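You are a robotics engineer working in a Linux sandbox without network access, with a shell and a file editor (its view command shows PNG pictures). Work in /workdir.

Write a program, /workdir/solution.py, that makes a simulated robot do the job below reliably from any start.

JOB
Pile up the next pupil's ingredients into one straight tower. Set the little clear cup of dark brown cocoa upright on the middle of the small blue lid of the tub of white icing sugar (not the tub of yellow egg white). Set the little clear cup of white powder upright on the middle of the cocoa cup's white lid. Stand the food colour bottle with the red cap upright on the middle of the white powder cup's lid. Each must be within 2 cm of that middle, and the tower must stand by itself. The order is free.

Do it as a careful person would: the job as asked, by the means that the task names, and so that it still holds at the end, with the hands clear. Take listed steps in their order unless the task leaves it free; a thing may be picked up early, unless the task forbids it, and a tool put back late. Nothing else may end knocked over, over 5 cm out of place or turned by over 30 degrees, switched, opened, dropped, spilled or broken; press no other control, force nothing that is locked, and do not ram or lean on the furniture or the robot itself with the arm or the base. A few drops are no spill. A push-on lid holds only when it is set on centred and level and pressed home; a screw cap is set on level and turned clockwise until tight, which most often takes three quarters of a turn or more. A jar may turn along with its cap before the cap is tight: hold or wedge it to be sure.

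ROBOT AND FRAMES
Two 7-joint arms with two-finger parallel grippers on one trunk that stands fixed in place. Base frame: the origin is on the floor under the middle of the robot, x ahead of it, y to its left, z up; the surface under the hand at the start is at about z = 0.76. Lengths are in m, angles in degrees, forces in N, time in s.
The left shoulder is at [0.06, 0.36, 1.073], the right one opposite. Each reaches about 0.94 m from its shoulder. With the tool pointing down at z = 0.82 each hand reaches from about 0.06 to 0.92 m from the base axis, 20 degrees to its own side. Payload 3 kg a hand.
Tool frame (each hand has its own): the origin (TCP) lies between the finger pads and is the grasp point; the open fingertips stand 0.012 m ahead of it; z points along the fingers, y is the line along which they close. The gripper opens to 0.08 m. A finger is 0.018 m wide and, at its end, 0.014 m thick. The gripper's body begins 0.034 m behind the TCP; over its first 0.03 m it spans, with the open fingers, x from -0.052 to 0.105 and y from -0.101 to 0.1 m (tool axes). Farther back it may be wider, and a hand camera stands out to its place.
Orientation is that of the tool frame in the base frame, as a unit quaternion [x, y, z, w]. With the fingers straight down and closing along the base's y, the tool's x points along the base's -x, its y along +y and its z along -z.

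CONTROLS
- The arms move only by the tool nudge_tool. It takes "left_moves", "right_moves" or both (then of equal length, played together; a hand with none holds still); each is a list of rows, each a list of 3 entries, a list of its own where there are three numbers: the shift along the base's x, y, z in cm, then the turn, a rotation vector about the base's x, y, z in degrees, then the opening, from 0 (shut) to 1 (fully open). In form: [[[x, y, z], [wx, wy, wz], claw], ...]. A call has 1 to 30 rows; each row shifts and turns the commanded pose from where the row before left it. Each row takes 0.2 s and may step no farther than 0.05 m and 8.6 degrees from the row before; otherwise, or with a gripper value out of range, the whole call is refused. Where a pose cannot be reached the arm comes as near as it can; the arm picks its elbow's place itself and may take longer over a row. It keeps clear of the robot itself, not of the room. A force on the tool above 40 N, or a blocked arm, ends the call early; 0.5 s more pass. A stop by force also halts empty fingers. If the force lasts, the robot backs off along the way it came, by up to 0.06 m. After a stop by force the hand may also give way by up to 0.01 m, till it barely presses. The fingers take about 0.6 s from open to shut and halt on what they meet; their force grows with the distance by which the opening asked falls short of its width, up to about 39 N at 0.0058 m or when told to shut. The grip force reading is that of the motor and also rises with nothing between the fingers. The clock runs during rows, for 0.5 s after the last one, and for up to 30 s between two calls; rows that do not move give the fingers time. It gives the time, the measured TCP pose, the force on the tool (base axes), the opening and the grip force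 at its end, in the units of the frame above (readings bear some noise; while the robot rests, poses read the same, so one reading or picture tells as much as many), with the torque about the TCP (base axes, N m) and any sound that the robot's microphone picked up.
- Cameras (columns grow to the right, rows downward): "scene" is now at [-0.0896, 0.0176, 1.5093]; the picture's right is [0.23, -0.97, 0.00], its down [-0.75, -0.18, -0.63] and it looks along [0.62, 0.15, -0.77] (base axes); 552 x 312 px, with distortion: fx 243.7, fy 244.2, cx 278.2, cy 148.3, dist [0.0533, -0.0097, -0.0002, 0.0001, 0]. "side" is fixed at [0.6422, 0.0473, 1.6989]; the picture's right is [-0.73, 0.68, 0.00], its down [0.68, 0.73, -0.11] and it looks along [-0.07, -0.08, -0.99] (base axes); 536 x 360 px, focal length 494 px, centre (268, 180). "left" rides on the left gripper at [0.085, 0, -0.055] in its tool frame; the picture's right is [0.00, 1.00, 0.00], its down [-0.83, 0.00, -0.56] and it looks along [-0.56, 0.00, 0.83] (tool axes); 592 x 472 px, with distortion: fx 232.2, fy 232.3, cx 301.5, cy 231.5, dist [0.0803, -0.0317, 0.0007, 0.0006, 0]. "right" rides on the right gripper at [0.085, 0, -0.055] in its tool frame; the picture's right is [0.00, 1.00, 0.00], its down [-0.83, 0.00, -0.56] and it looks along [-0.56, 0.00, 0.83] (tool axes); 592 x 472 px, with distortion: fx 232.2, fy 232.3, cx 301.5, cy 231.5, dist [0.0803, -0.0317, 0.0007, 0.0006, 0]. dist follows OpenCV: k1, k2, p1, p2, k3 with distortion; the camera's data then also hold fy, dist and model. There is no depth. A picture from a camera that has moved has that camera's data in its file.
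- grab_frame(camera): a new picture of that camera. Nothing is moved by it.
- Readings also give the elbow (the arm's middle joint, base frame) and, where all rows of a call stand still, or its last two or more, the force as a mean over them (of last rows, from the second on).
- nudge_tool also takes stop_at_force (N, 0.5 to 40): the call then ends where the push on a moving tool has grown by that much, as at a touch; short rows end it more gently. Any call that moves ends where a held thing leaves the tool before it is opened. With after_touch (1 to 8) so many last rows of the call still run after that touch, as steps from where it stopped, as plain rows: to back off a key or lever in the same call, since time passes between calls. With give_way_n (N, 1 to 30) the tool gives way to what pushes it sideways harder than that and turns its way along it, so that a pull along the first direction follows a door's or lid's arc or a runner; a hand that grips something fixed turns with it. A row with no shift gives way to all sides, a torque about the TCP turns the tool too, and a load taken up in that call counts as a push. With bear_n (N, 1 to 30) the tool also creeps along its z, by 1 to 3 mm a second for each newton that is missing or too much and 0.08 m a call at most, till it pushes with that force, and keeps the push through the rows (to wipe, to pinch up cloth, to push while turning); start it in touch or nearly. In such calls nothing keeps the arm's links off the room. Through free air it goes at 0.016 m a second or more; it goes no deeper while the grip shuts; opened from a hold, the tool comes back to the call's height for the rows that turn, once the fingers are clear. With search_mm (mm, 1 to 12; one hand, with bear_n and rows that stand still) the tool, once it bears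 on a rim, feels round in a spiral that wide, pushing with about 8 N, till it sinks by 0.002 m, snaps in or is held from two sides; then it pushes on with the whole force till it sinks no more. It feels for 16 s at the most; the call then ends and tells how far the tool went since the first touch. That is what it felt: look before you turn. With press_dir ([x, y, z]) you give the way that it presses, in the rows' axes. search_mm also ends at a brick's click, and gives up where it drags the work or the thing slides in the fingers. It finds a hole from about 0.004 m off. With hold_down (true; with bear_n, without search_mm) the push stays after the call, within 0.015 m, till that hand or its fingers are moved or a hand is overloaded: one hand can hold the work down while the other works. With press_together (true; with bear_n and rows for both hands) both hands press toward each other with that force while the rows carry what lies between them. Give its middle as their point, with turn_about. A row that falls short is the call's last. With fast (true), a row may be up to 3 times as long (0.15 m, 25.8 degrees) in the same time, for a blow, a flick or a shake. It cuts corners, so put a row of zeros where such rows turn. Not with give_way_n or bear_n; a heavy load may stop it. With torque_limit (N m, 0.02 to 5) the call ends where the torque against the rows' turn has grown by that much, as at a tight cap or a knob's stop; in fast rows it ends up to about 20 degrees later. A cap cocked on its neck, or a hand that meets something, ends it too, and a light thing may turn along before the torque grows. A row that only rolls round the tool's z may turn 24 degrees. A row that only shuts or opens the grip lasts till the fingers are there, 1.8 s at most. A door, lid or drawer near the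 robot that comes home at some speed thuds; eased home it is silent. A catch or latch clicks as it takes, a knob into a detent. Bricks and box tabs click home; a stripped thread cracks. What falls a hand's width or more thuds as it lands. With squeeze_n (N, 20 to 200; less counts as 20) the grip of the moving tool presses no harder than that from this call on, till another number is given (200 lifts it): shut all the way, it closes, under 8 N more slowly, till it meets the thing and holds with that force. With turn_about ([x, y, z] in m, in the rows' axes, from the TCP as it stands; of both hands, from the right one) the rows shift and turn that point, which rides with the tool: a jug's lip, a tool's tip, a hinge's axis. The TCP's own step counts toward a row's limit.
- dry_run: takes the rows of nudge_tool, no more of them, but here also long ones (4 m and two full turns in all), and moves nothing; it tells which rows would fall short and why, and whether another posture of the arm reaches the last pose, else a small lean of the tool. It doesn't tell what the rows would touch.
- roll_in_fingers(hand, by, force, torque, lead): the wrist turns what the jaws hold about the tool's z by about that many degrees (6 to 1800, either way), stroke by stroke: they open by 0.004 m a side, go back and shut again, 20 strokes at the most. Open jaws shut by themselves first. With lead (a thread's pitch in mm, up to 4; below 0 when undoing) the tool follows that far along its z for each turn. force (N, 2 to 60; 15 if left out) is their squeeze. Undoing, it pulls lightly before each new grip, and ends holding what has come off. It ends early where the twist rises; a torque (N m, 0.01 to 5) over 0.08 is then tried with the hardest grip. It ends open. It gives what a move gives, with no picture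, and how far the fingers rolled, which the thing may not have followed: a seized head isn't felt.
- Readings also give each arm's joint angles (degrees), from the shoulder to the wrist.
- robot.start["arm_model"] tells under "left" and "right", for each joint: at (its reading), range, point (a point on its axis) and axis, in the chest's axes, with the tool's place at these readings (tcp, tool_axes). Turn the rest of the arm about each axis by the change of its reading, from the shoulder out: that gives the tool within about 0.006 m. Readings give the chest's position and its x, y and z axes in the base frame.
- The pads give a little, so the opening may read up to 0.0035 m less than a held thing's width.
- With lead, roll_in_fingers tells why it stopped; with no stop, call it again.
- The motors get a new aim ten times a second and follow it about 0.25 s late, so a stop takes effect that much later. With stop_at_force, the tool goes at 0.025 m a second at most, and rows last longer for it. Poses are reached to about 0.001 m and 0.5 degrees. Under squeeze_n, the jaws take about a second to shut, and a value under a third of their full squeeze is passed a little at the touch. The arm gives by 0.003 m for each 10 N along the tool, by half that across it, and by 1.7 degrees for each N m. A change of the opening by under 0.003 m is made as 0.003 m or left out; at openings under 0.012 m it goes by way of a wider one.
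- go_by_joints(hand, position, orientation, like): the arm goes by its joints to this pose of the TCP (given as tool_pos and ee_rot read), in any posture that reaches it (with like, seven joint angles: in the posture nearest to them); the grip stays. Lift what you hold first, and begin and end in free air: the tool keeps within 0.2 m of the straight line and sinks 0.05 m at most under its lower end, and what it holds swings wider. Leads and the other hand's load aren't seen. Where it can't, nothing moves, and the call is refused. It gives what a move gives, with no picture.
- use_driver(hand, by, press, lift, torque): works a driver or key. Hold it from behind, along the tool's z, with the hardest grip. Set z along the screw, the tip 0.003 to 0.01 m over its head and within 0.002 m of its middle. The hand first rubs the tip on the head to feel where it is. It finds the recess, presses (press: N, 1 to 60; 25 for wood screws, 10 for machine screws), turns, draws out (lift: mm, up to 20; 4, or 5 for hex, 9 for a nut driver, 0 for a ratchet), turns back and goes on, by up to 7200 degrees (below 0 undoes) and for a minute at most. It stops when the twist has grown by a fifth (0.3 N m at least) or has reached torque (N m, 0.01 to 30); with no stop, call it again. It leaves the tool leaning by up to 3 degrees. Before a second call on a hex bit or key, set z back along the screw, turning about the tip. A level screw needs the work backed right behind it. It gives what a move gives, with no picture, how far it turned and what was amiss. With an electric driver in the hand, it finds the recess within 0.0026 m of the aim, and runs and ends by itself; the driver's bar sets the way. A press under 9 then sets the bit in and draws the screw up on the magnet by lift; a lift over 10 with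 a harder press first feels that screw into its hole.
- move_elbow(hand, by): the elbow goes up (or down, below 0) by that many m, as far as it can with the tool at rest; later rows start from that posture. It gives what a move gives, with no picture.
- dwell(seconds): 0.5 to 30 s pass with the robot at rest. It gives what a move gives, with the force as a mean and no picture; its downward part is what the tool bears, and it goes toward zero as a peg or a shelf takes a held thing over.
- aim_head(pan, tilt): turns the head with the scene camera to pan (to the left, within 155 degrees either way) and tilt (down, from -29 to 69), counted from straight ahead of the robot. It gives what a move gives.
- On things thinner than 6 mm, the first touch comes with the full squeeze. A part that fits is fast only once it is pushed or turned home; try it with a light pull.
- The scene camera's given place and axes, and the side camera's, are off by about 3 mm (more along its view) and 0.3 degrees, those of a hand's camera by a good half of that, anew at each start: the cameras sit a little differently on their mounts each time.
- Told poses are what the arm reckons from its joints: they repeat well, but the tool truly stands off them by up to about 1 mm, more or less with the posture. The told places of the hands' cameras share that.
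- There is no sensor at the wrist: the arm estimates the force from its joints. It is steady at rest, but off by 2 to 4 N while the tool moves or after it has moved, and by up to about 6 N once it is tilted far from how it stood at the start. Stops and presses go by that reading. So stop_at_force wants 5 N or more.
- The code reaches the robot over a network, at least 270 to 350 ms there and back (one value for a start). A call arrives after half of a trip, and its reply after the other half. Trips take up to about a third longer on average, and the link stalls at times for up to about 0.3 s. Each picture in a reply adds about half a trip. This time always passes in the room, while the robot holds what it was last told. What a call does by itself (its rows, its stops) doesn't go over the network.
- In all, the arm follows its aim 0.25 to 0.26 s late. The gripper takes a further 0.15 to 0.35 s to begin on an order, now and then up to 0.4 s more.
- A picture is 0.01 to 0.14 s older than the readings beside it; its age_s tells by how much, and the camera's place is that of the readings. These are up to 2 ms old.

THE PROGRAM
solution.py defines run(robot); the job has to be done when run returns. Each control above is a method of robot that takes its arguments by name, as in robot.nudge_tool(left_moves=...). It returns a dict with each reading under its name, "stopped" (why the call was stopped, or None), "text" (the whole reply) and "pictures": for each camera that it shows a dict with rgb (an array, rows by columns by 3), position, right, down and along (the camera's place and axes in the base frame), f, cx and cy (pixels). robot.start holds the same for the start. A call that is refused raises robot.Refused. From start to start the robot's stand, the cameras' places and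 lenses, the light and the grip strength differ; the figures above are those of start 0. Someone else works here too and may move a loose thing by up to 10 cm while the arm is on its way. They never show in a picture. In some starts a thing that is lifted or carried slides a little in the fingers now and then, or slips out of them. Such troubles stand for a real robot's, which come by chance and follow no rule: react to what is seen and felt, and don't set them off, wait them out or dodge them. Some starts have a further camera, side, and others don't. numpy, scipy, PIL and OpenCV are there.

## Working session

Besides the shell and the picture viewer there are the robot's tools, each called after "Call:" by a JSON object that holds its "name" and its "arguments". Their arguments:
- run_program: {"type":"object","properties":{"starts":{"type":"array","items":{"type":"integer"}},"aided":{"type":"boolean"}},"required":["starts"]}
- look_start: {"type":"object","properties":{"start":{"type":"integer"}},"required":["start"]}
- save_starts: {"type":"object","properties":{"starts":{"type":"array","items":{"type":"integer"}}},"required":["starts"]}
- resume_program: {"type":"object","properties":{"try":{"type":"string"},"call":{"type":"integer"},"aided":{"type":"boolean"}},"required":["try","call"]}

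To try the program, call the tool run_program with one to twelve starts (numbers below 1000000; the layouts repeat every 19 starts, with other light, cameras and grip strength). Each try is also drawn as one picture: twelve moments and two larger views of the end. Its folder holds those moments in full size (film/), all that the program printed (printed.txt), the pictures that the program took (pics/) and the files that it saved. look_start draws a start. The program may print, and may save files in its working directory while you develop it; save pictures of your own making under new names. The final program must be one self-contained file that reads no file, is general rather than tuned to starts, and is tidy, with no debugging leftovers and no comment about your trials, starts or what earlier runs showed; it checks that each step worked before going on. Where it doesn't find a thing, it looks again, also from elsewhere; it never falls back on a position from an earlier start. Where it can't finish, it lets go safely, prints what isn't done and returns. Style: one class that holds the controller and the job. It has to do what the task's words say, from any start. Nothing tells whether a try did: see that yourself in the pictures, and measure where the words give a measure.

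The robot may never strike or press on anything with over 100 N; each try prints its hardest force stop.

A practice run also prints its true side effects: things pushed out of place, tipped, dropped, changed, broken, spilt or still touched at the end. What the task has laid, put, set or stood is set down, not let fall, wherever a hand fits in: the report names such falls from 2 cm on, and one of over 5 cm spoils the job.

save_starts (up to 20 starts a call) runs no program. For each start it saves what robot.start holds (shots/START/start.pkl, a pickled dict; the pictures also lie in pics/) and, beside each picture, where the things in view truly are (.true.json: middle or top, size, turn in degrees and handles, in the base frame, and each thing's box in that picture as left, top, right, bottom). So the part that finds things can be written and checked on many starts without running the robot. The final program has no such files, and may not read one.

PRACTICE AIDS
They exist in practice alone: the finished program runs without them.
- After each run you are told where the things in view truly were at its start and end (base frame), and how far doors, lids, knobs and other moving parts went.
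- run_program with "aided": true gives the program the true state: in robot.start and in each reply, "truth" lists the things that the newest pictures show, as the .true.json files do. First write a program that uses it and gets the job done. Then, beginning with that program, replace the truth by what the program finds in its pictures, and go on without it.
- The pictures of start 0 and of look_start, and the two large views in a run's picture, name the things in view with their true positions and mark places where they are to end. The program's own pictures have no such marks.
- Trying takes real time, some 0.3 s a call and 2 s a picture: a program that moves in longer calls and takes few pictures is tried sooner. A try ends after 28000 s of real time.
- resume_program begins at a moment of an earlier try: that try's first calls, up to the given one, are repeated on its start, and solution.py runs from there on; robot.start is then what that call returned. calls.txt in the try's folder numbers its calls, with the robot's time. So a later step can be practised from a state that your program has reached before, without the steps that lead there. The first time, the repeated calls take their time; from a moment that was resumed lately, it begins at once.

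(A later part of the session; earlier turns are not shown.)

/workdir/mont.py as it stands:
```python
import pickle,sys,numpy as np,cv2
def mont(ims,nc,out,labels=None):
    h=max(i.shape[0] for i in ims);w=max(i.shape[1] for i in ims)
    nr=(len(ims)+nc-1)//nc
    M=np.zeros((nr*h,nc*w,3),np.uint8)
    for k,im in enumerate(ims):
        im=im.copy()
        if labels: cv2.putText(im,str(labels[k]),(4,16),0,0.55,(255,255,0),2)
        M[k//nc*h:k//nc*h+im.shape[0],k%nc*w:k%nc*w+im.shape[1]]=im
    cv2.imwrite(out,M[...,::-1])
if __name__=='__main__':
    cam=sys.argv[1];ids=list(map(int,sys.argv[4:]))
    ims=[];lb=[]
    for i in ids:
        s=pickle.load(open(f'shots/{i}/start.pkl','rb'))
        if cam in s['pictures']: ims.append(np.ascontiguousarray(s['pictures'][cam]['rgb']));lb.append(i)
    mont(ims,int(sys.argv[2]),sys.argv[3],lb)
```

View /workdir/v/scene_a.png

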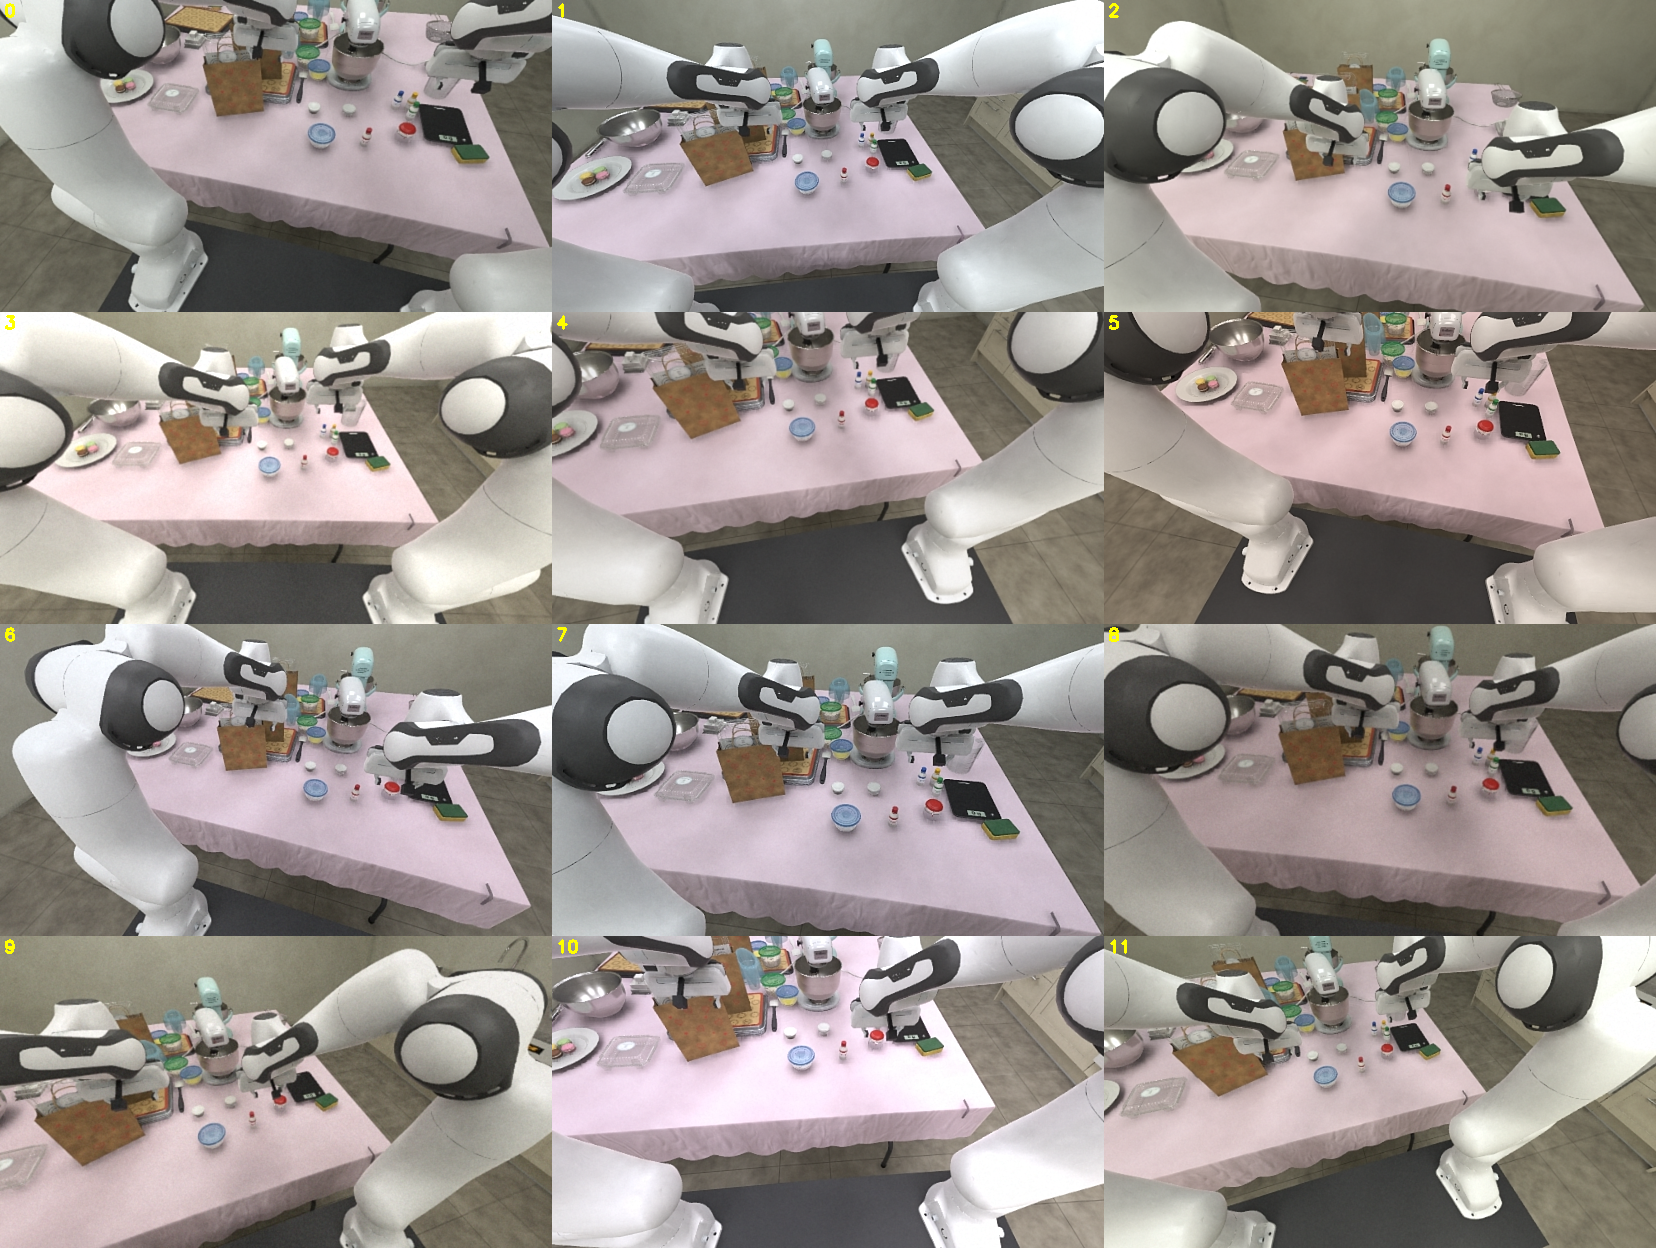

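View /workdir/v/right_a.png

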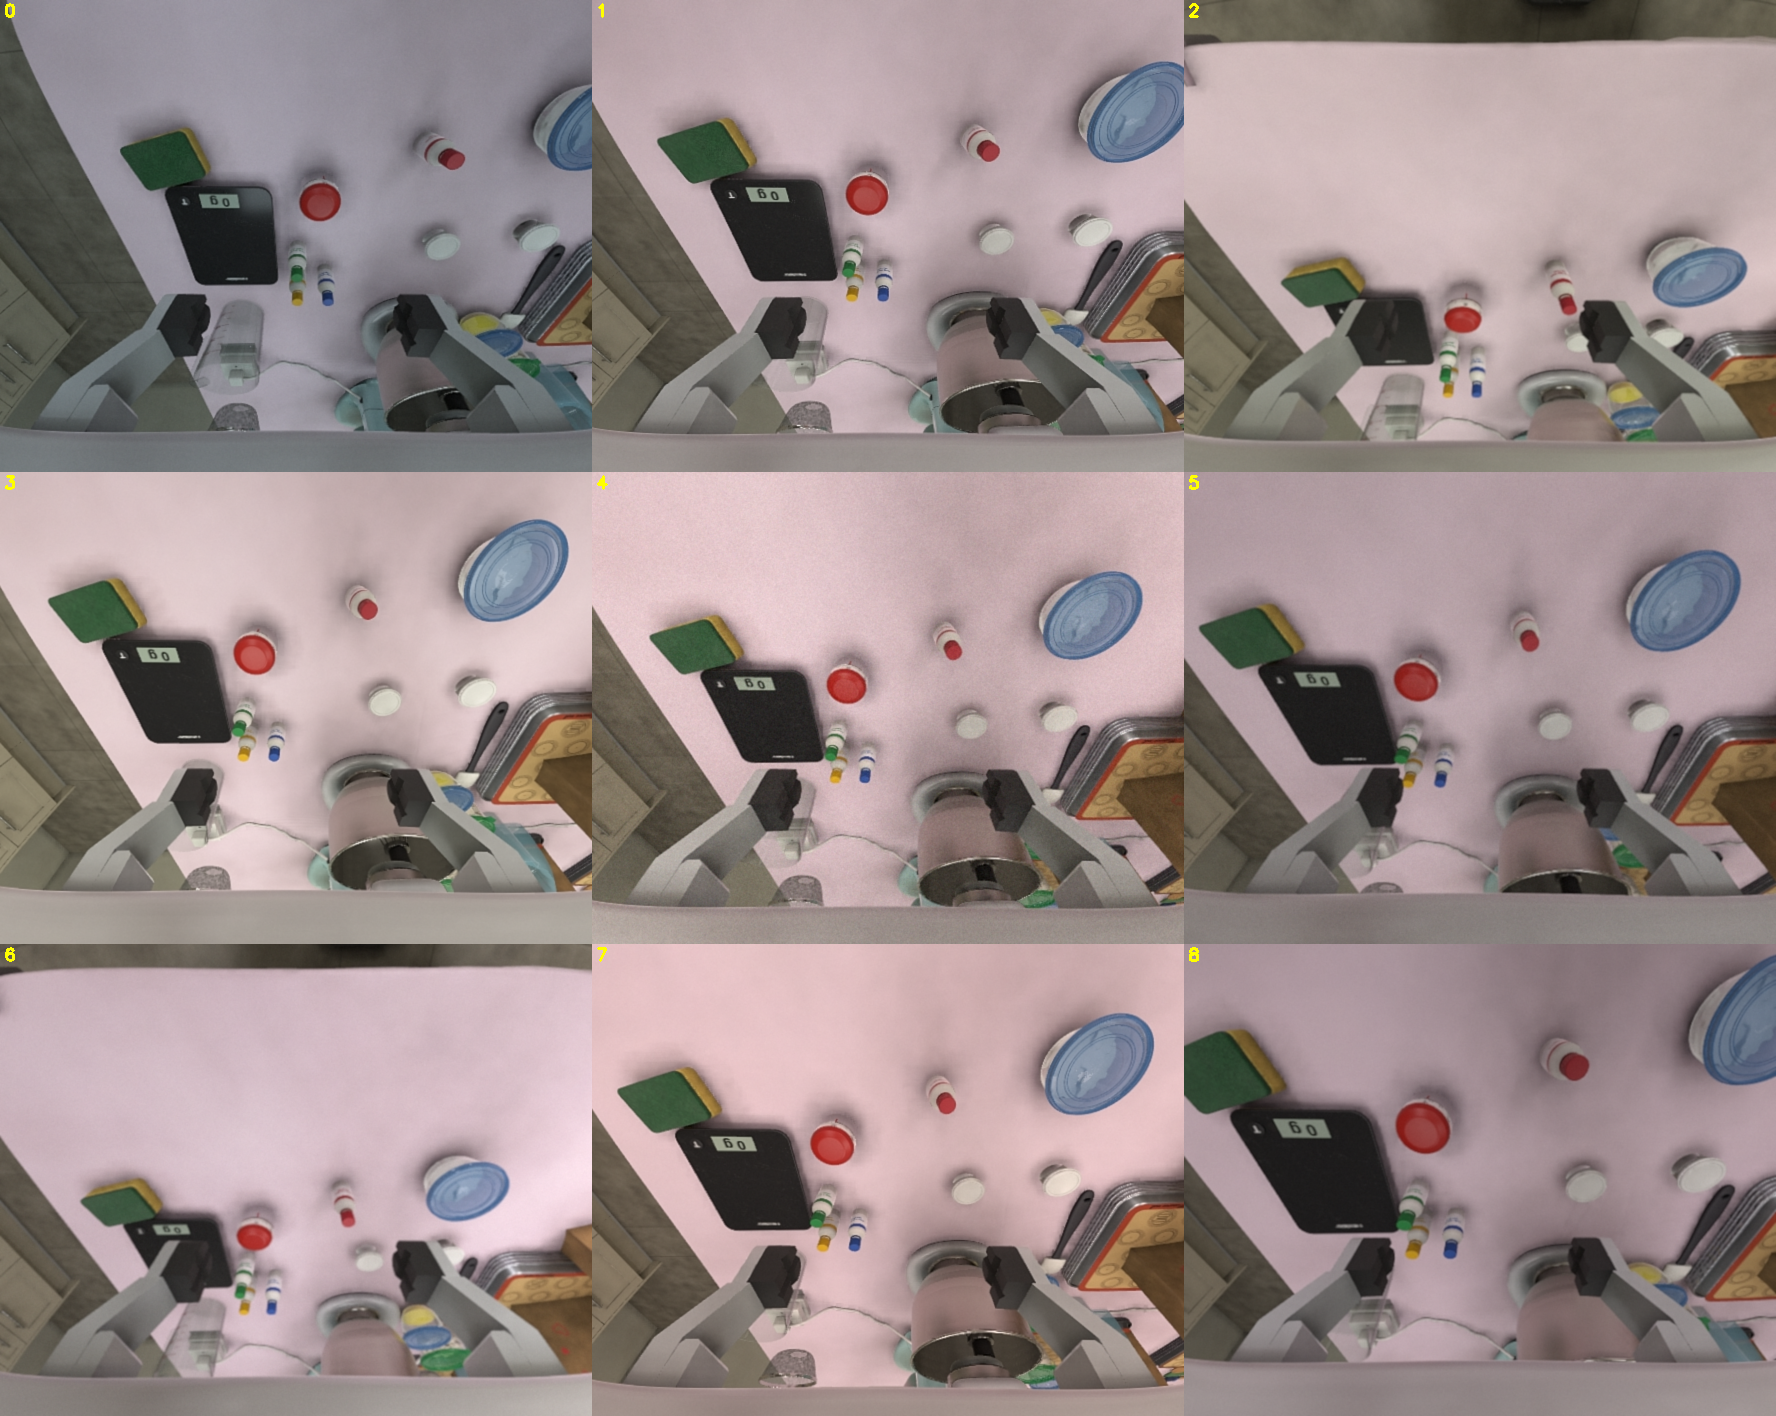

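View /workdir/v/side_a.png

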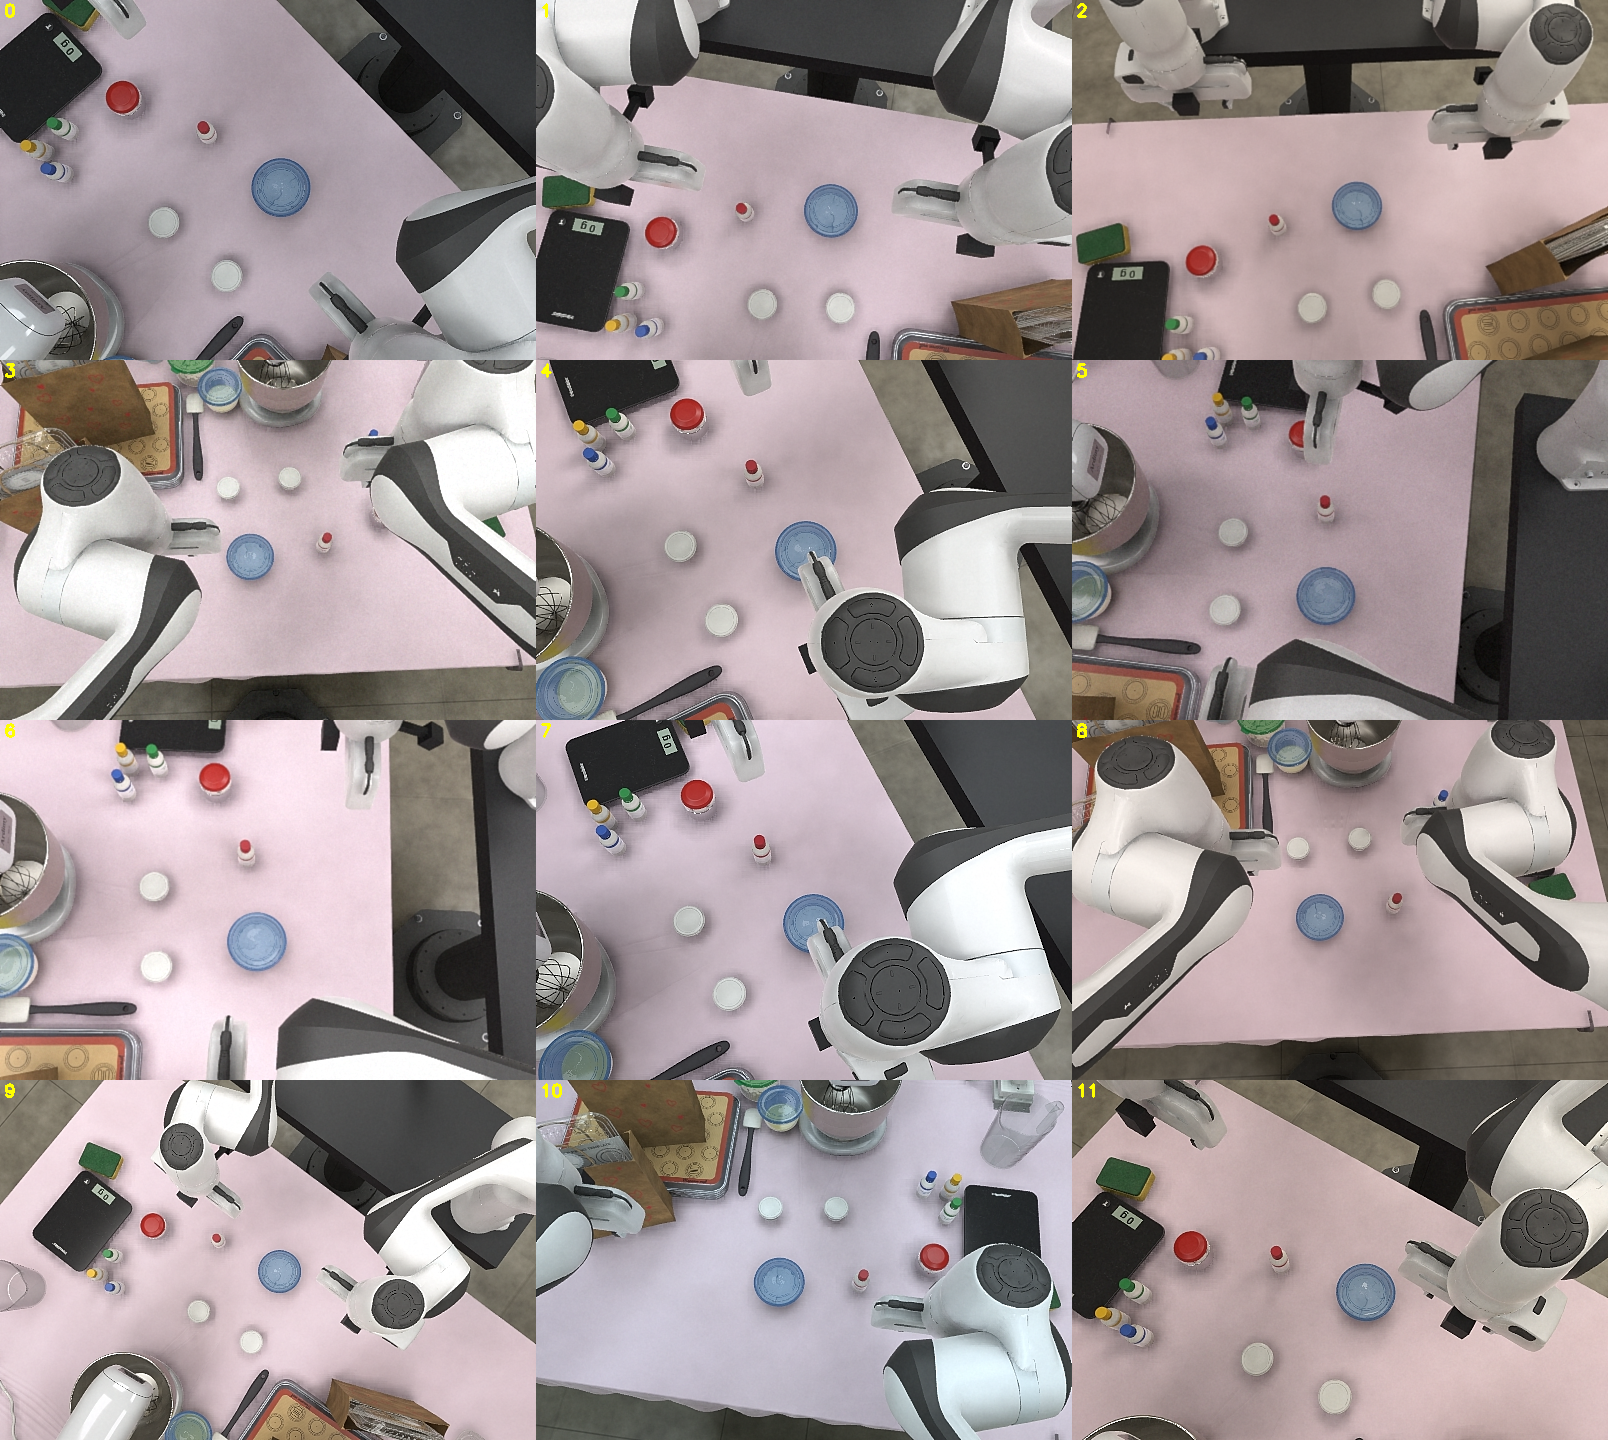

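```bash
cd /workdir; cat > zoom.py <<'E'
import pickle,json,sys,numpy as np,cv2
from mont import mont
ims=[];lb=[]
for i in range(0,12):
    s=pickle.load(open(f'shots/{i}/start.pkl','rb'))
    for cam in ['right','left']:
        T=json.load(open(f'shots/{i}/pics/000_{cam}.true.json'))['things']
        for t in T:
            if 'portion' in t['name'] and 'box' in t:
                b=t['box'];cx=(b[0]+b[2])//2;cy=(b[1]+b[3])//2
                im=cv2.getRectSubPix(np.ascontiguousarray(s['pictures'][cam]['rgb']),(64,64),(cx,cy))
                ims.append(cv2.resize(im,None,fx=3,fy=3,interpolation=cv2.INTER_CUBIC));lb.append(f'{i}{cam[0]} {t["name"][:5]}')
mont(ims,8,'v/z.png',lb)
E
python3 zoom.py;  python3 mont.py left 3 v/left_a.png $(seq 1 6)
```

```text
(no output)
```

View /workdir/v/z.png

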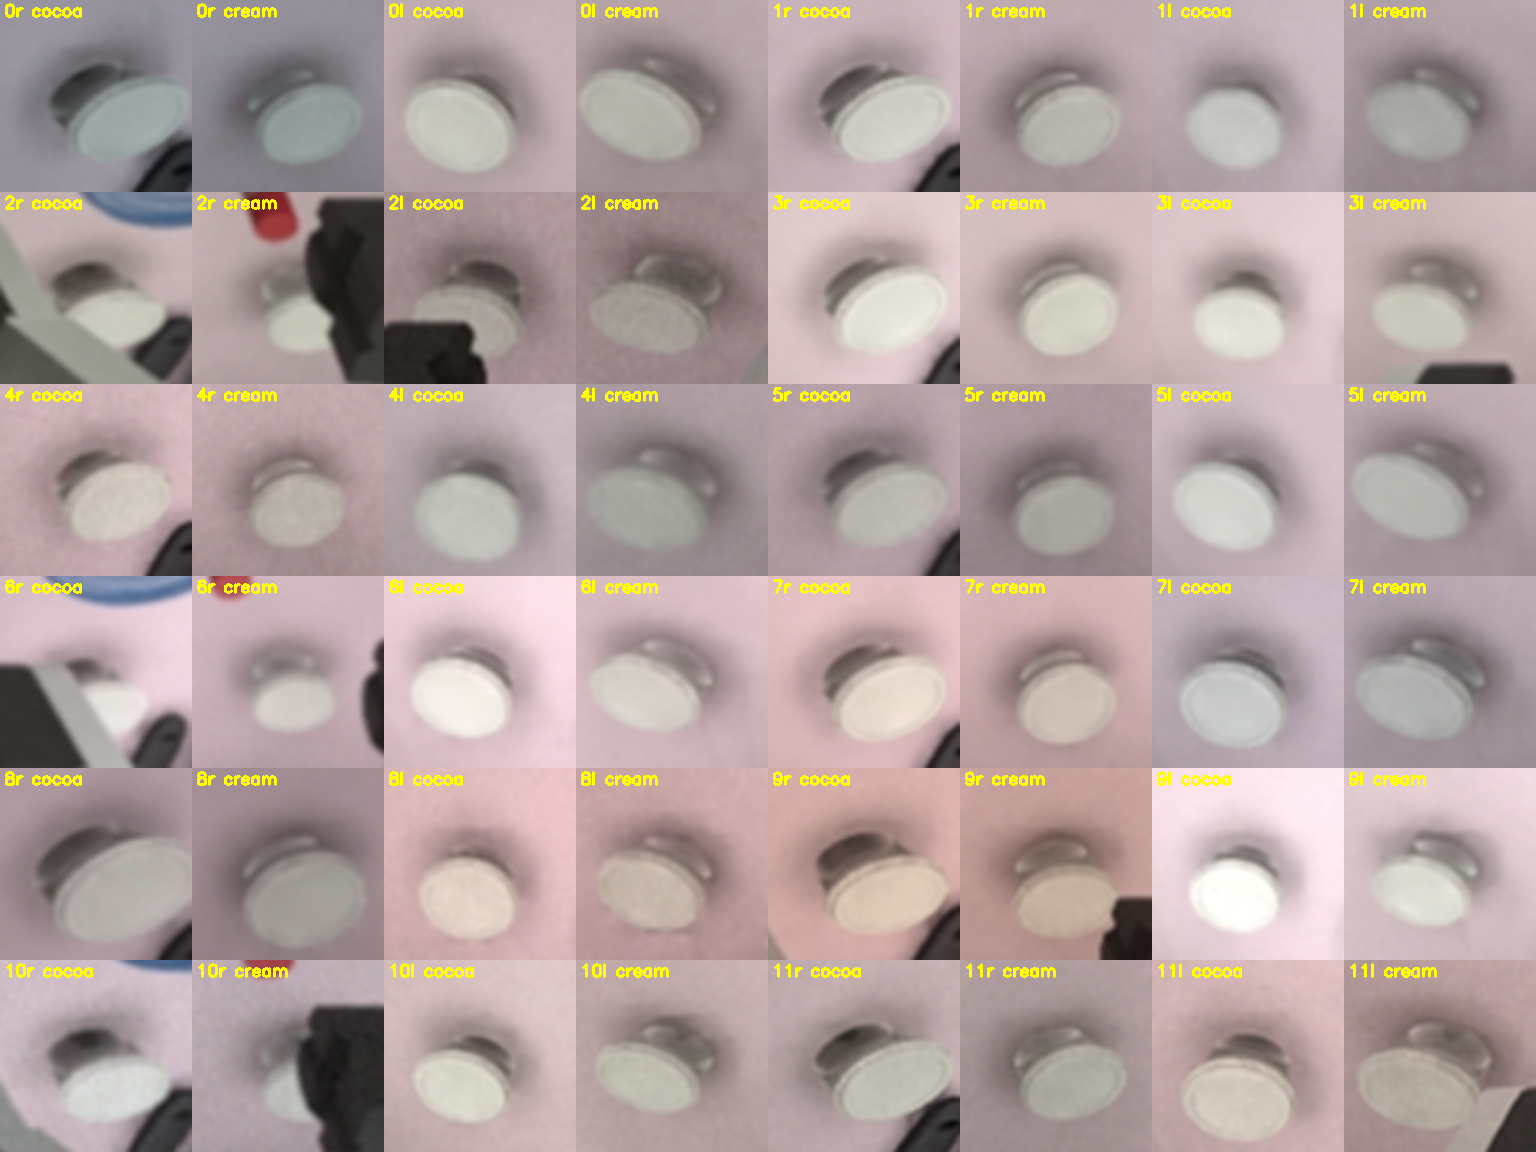

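View /workdir/v/left_a.png

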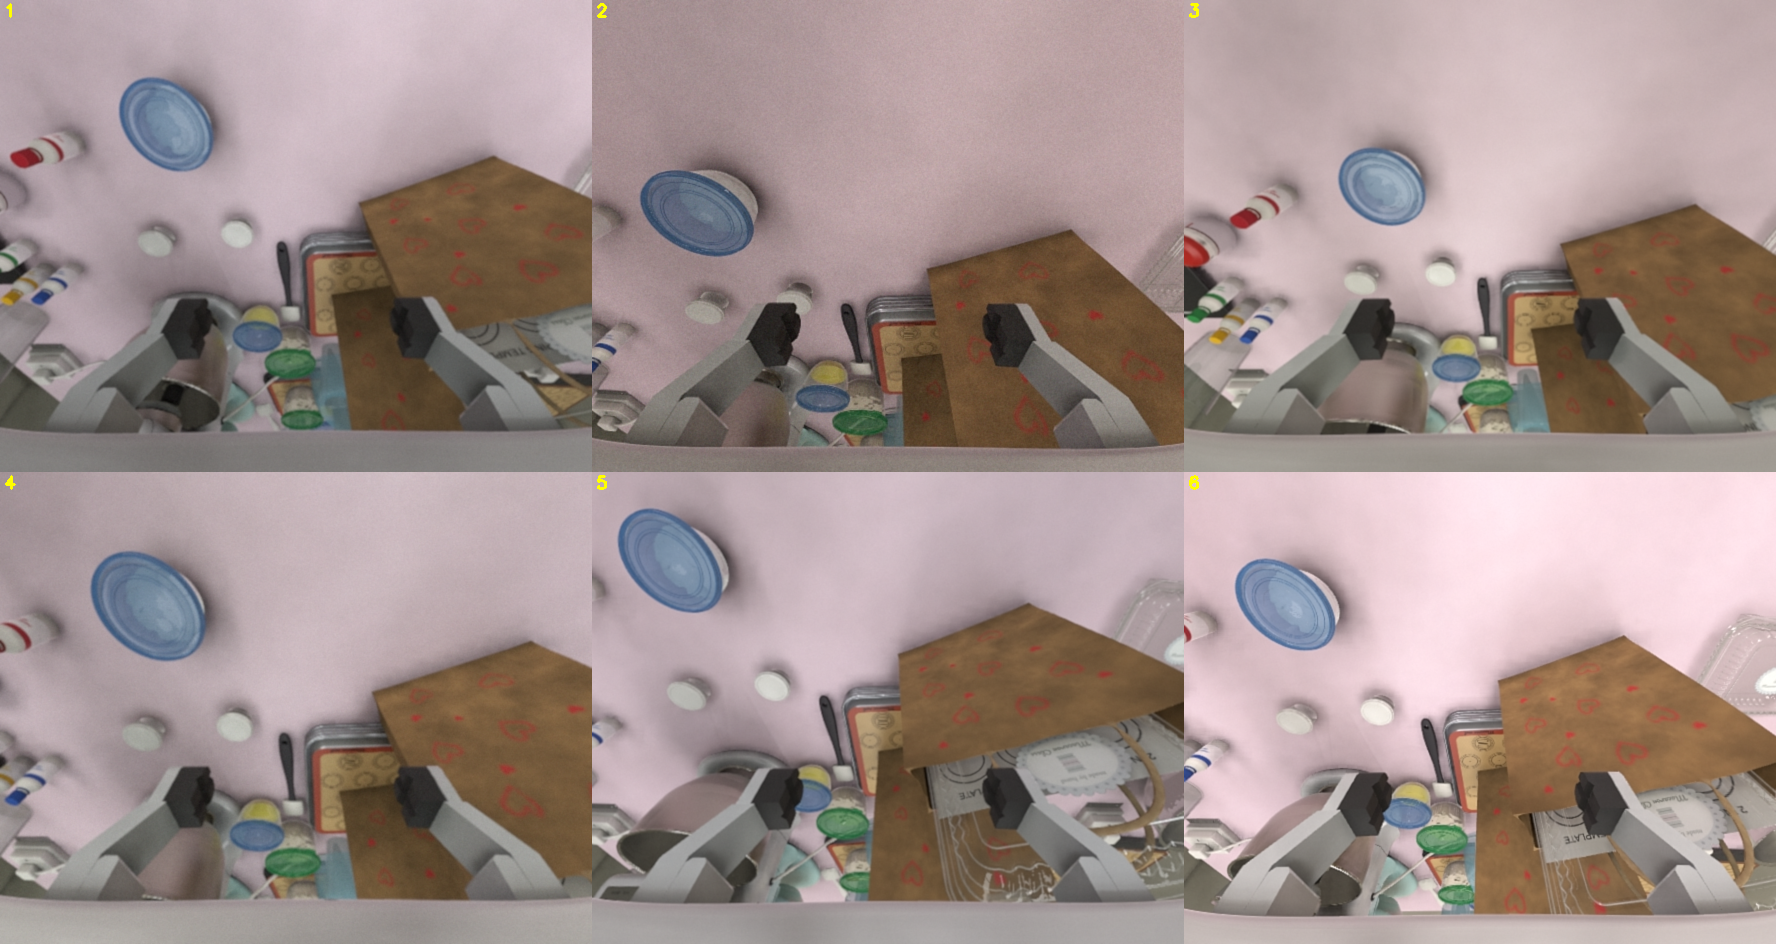

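```bash
cd /workdir; cat > solution.py <<'E'
import numpy as np, pickle
from scipy.spatial.transform import Rotation as Rot
R0=Rot.from_quat([0,1,0,0])
SH={'left':np.array([.06,.36]),'right':np.array([.06,-.36])}
def ori(yaw,tilt): return Rot.from_euler('z',yaw,degrees=True)*Rot.from_euler('y',-tilt,degrees=True)*R0
class X:
    def __init__(s,r):
        s.r=r;s.st=dict(r.start);s.claw={'left':1.,'right':1.};s.T={};s.up(r.start);s.log=[]
    def up(s,rep):
        s.st.update(rep)
        for t in rep.get('truth',[]) or []:
            if t['name']!='lid' and t['name']!='white lid': s.T[t['name']]=t
        return rep
    def pose(s,h): return np.array(s.st[h+'_tool_pos']),Rot.from_quat(s.st[h+'_ee_rot'])
    def rows(s,h,p,R,step):
        p0,Q=s.pose(h);d=np.array(p)-p0;w=(R*Q.inv()).as_rotvec(degrees=True) if R is not None else np.zeros(3)
        n=max(1,int(np.ceil(max(np.linalg.norm(d)/step,np.linalg.norm(w)/7))))
        return [[list(d*100/n),list(w/n),s.claw[h]]]*n
    def go(s,h,p,R=None,step=.04,**k):
        rep=s.up(s.r.nudge_tool(**{h+'_moves':s.rows(h,p,R,step)},**k))
        print(h,np.round(p,4),'->',rep[h+'_tool_pos'],rep['stopped'],rep[h+'_contact_force'],rep[h+'_gripper_width'],rep[h+'_grasp_force'],rep[h+'_joint angles'],list(rep.get('pictures',{})),rep['time'])
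        return rep
    def grip(s,h,c,**k):
        s.claw[h]=c
        rep=s.up(s.r.nudge_tool(**{h+'_moves':[[[0,0,0],[0,0,0],c]]*3},**k));print('grip',rep['text'])
    def pic(s,c,tag):
        rep=s.up(s.r.grab_frame(camera=c));s.log.append((tag,c,rep));return rep
def run(robot):
    x=X(robot)
    print(robot.start['truth'][:2])
    p,_=x.pose('left')
    rep=x.go('left',[.42,p[1],1.08]);print(rep['text']);print(rep.keys())
    x.go('left',[.40,.3,1.08])
    x.go('right',[.6,-.05,1.08],ori(10,0))
    print(x.pic('right','survey')['text'])
    x.pic('left','other')
    print(robot.dry_run(right_moves=[[[30,10,-30],[0,0,0],1]]))
    print(robot.dry_run(right_moves=[[[3,1,-3],[0,0,0],1]]))
    tub=np.array(x.T['small blue lid']['centre'])
    top=.821
    for name,h,gz,ht in [('cocoa portion cup','left',.022,.031),('cream of tartar portion cup','right',.022,.031),('red food colour bottle','right',.062,.086)]:
        o='right' if h=='left' else 'left'
        x.go(o,[.4,SH[o][1]*.85,1.08],ori(0,0))
        c=np.array(x.T[name]['centre']);v=c[:2]-SH[h];yaw=np.degrees(np.arctan2(v[1],v[0]));u=v/np.linalg.norm(v)
        tilt=12 if 'cup' in name else 0
        R=ori(yaw,tilt)
        x.go(h,[*(c[:2]-.12*u),.96],R);x.pic(h,name+'A')
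        x.go(h,[*(c[:2]-.03*u),.88],R);x.pic(h,name+'B')
        c=np.array(x.T[name]['centre']);print(name,c)
        x.go(h,[*c[:2],.76+ht+.03],R);x.pic(h,name+'C')
        x.go(h,[*c[:2],.76+gz],R,step=.015);x.pic(h,name+'D')
        x.grip(h,0,squeeze_n=20);x.pic(h,name+'E')
        x.go(h,[*c[:2],.76+gz+.02],R,step=.01);x.pic(h,name+'F')
        x.go(h,[*c[:2],top+gz+.03],R,step=.02);x.pic(h,name+'G')
        tub=np.array(x.T['small blue lid']['centre'])
        x.go(h,[*tub[:2],top+gz+.03],R,step=.02);x.pic(h,name+'H');x.pic('scene',name+'H');x.pic(o,name+'H')
        x.go(h,[*tub[:2],top+gz+.006],R,step=.01)
        x.go(h,[*tub[:2],top+gz-.008],R,step=.001,stop_at_force=5);x.pic(h,name+'I')
        print(x.T[name])
        x.grip(h,1);x.pic(h,name+'J')
        x.go(h,[*tub[:2],top+ht+.05],R,step=.02);x.pic(h,name+'K')
        print(x.T[name])
        top=x.T[name]['foot_top_z'][0]+ht
        x.go(h,[*(tub[:2]-.08*u),1.05],R);x.pic(h,name+'L')
    pickle.dump(x.log,open('log.pkl','wb'))
E
```

```text
(no output)
```

Call:
{"name": "run_program", "arguments": {"starts": [2], "aided": true}}

```text
start 2: the program ran to its end; ended at 118 s after 91 calls; force stops 0; side effects: colour red tipped; picture: runs/002_start2/film.png
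truly, at the start (base frame, m): cocoa portion cup middle [0.8, 0.1, 0.774], turned -90.0 degrees; small blue lid middle [0.62, 0.05, 0.818], turned -90.0 degrees; cream of tartar portion cup middle [0.82, -0.05, 0.774], turned -90.0 degrees; white lid middle [0.8, 0.1, 0.789], turned -90.0 degrees; red food colour bottle middle [0.65, -0.12, 0.801], turned -90.0 degrees; white lid middle [0.82, -0.05, 0.789], turned -90.0 degrees; clamshell lid middle [0.733, 0.425, 1.026], turned to 180.0 degrees (shut 0.0, open 180.0); paper gift bag middle [0.74, 0.431, 0.894]; lid middle [0.65, -0.12, 0.838], turned -90.0 degrees; piping template sheet middle [0.757, 0.434, 0.897], its own corners [[0.722, 0.517, 0.76], [0.789, 0.35, 0.76], [0.781, 0.347, 1.036], [0.713, 0.514, 1.036]], 15% lying open; clear clamshell box middle [0.736, 0.426, 0.846], turned 112.0 degrees; icing sugar tub middle [0.62, 0.05, 0.788], turned -90.0 degrees; dial middle [0.72, -0.27, 0.808], turned to 0.0 degrees (shut 0.0, open 355.0); kitchen timer middle [0.72, -0.27, 0.777], turned -100.0 degrees; sponge middle [0.67, -0.49, 0.776]; clamshell lid middle [0.944, 0.387, 1.063], turned to 180.0 degrees (shut 0.0, open 180.0)
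truly, at the end (base frame, m): cocoa portion cup middle [0.62, 0.05, 0.833], turned -90.0 degrees; small blue lid middle [0.62, 0.05, 0.818], turned -90.0 degrees; cream of tartar portion cup middle [0.623, 0.048, 0.864], turned -98.0 degrees; white lid middle [0.62, 0.05, 0.848], turned -90.0 degrees; red food colour bottle middle [0.671, -0.094, 0.776], turned -157.0 degrees; white lid middle [0.623, 0.048, 0.878], turned -98.0 degrees; icing sugar tub middle [0.62, 0.05, 0.788], turned -90.0 degrees; lid middle [0.656, -0.06, 0.776], turned -157.0 degrees; clamshell lid middle [0.733, 0.425, 1.026], turned to 180.0 degrees (shut 0.0, open 180.0); paper gift bag middle [0.74, 0.431, 0.894]; dial middle [0.72, -0.27, 0.808], turned to 0.0 degrees (shut 0.0, open 355.0); piping template sheet middle [0.757, 0.434, 0.897], its own corners [[0.722, 0.517, 0.76], [0.789, 0.35, 0.76], [0.781, 0.347, 1.036], [0.713, 0.514, 1.036]], 15% lying open; clear clamshell box middle [0.736, 0.426, 0.846], turned 112.0 degrees; kitchen timer middle [0.72, -0.27, 0.777], turned -100.0 degrees
truly, parts that move: clamshell lid turns from 0 (shut) to 180 (open) degrees: 180 at the start, 180 to 180 on the way, 180 at the end; dial turns from 0 (shut) to 355 (open) degrees: 0 at the start, 0 to 0 on the way, 0 at the end; clamshell lid turns from 0 (shut) to 180 (open) degrees: 180 at the start, 180 to 180 on the way, 180 at the end; clamshell lid turns from 0 (shut) to 180 (open) degrees: 180 at the start, 180 to 180 on the way, 180 at the end; kitchen scale tare button slides from 0 (shut) to 2 (open) mm: -0 at the start, -0 to -0 on the way, -0 at the end; white mixer whisk turns from 0 (shut) to 360 (open) degrees: 0 at the start, 0 to 0 on the way, 0 at the end; white mixer planetary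 hub turns from 0 (shut) to 360 (open) degrees: -0 at the start, -0 to -0 on the way, -0 at the end
.0, 0.0], [0.0, 0.0, 1.0]]
head pan, tilt: [9.2, 36.2]
right [ 0.65  -0.12   0.842] -> [0.6502, -0.12, 0.8422] stopped in row 3 (right hand): the held thing left the tool; the commanded pose is now the measured one [0.5, -0.2, -1.8] 0.0269 0.0 [18.8, 33.0, 3.5, 107.7, -3.2, 39.1, 1.7] [] 99.3
right [ 0.65  -0.12   0.972] -> [0.6495, -0.1204, 0.9724] None [0.0, -0.9, -0.1] 0.0191 16.2 [18.2, 21.0, 4.4, 105.2, -2.0, 54.0, 1.3] [] 102.2
right [0.62  0.05  0.972] -> [0.6209, 0.0501, 0.9716] None [1.9, -2.1, 0.6] 0.0191 16.4 [29.7, 31.3, 7.9, 89.1, -4.8, 60.0, 16.9] [] 105.5
right [0.62  0.05  0.948] -> [0.6211, 0.0517, 0.9602] None [-1.1, -3.1, 19.0] 0.0192 16.5 [29.9, 31.9, 7.8, 90.1, -5.1, 57.7, 17.1] [] 108.7
right [0.62  0.05  0.934] -> [0.6208, 0.0513, 0.9611] stopped in row 5 (right hand): the force on the tool changed by as much as was asked; the commanded pose now lies on the row's line, as far along as the tool got [-0.1, -2.0, 4.1] 0.0191 17.1 [29.7, 31.8, 7.9, 90.2, -4.9, 57.8, 17.0] [] 110.7
{'name': 'red food colour bottle', 'centre': [0.62, 0.052, 0.921], 'size': [0.032, 0.032, 0.083], 'yaw': -85.0, 'tilt': 1, 'foot_top_z': [0.879, 0.963]}
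grip time: 113.3
left_tool_pos: [0.3992, 0.3059, 1.0804]
left_ee_rot: [0.0, 1.0, 0.0, 0.001]
left_contact_force: [0.0, -1.0, 0.1]
left_mean force: [-0.04, -0.86, 0.14]
left_torque: [0.05, 0.0, -0.17]
left_gripper_width: 0.08
left_grasp_force: 0.0
left_joint angles: [12.3, -37.7, -2.9, 152.5, -2.0, 65.1, 10.8]
left_elbow: [-0.0639, 0.3909, 1.3731]
right_tool_pos: [0.6195, 0.0511, 0.9598]
right_ee_rot: [-0.192, 0.981, -0.001, -0.002]
right_contact_force: [1.4, -2.5, -0.1]
right_mean force: [0.89, -2.34, 1.32]
right_torque: [0.32, 0.1, -0.04]
right_gripper_width: 0.0796
right_grasp_force: 0.1
right_joint angles: [29.8, 32.1, 7.9, 89.7, -5.0, 58.8, 17.0]
right_elbow: [0.26, -0.232, 1.2971]
right joints allow a turn about the tool's z of: [110.0, -250.0]
chest position: [0.0001, -0.0004, 1.073]
chest axes: [[1.0, 0.0, 0.0], [0.0, 1.0, 0.0], [0.0, 0.0, 1.0]]
head pan, tilt: [9.2, 36.2]
right [0.62  0.05  1.016] -> [0.6205, 0.0501, 1.0154] None [1.7, -1.7, -2.3] 0.0796 0.1 [29.7, 28.7, 8.2, 86.8, -4.6, 64.5, 16.8] [] 115.4
{'name': 'red food colour bottle', 'centre': [0.671, -0.094, 0.776], 'size': [0.032, 0.032, 0.083], 'yaw': -157.0, 'tilt': 90, 'foot_top_z': [0.758, 0.794]}
right [0.5459 0.0199 1.05  ] -> [0.5452, 0.0195, 1.0488] None [0.4, -0.3, -0.8] 0.0796 0.1 [29.2, 12.8, 9.6, 105.3, -2.4, 62.1, 17.5] [] 117.5
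```

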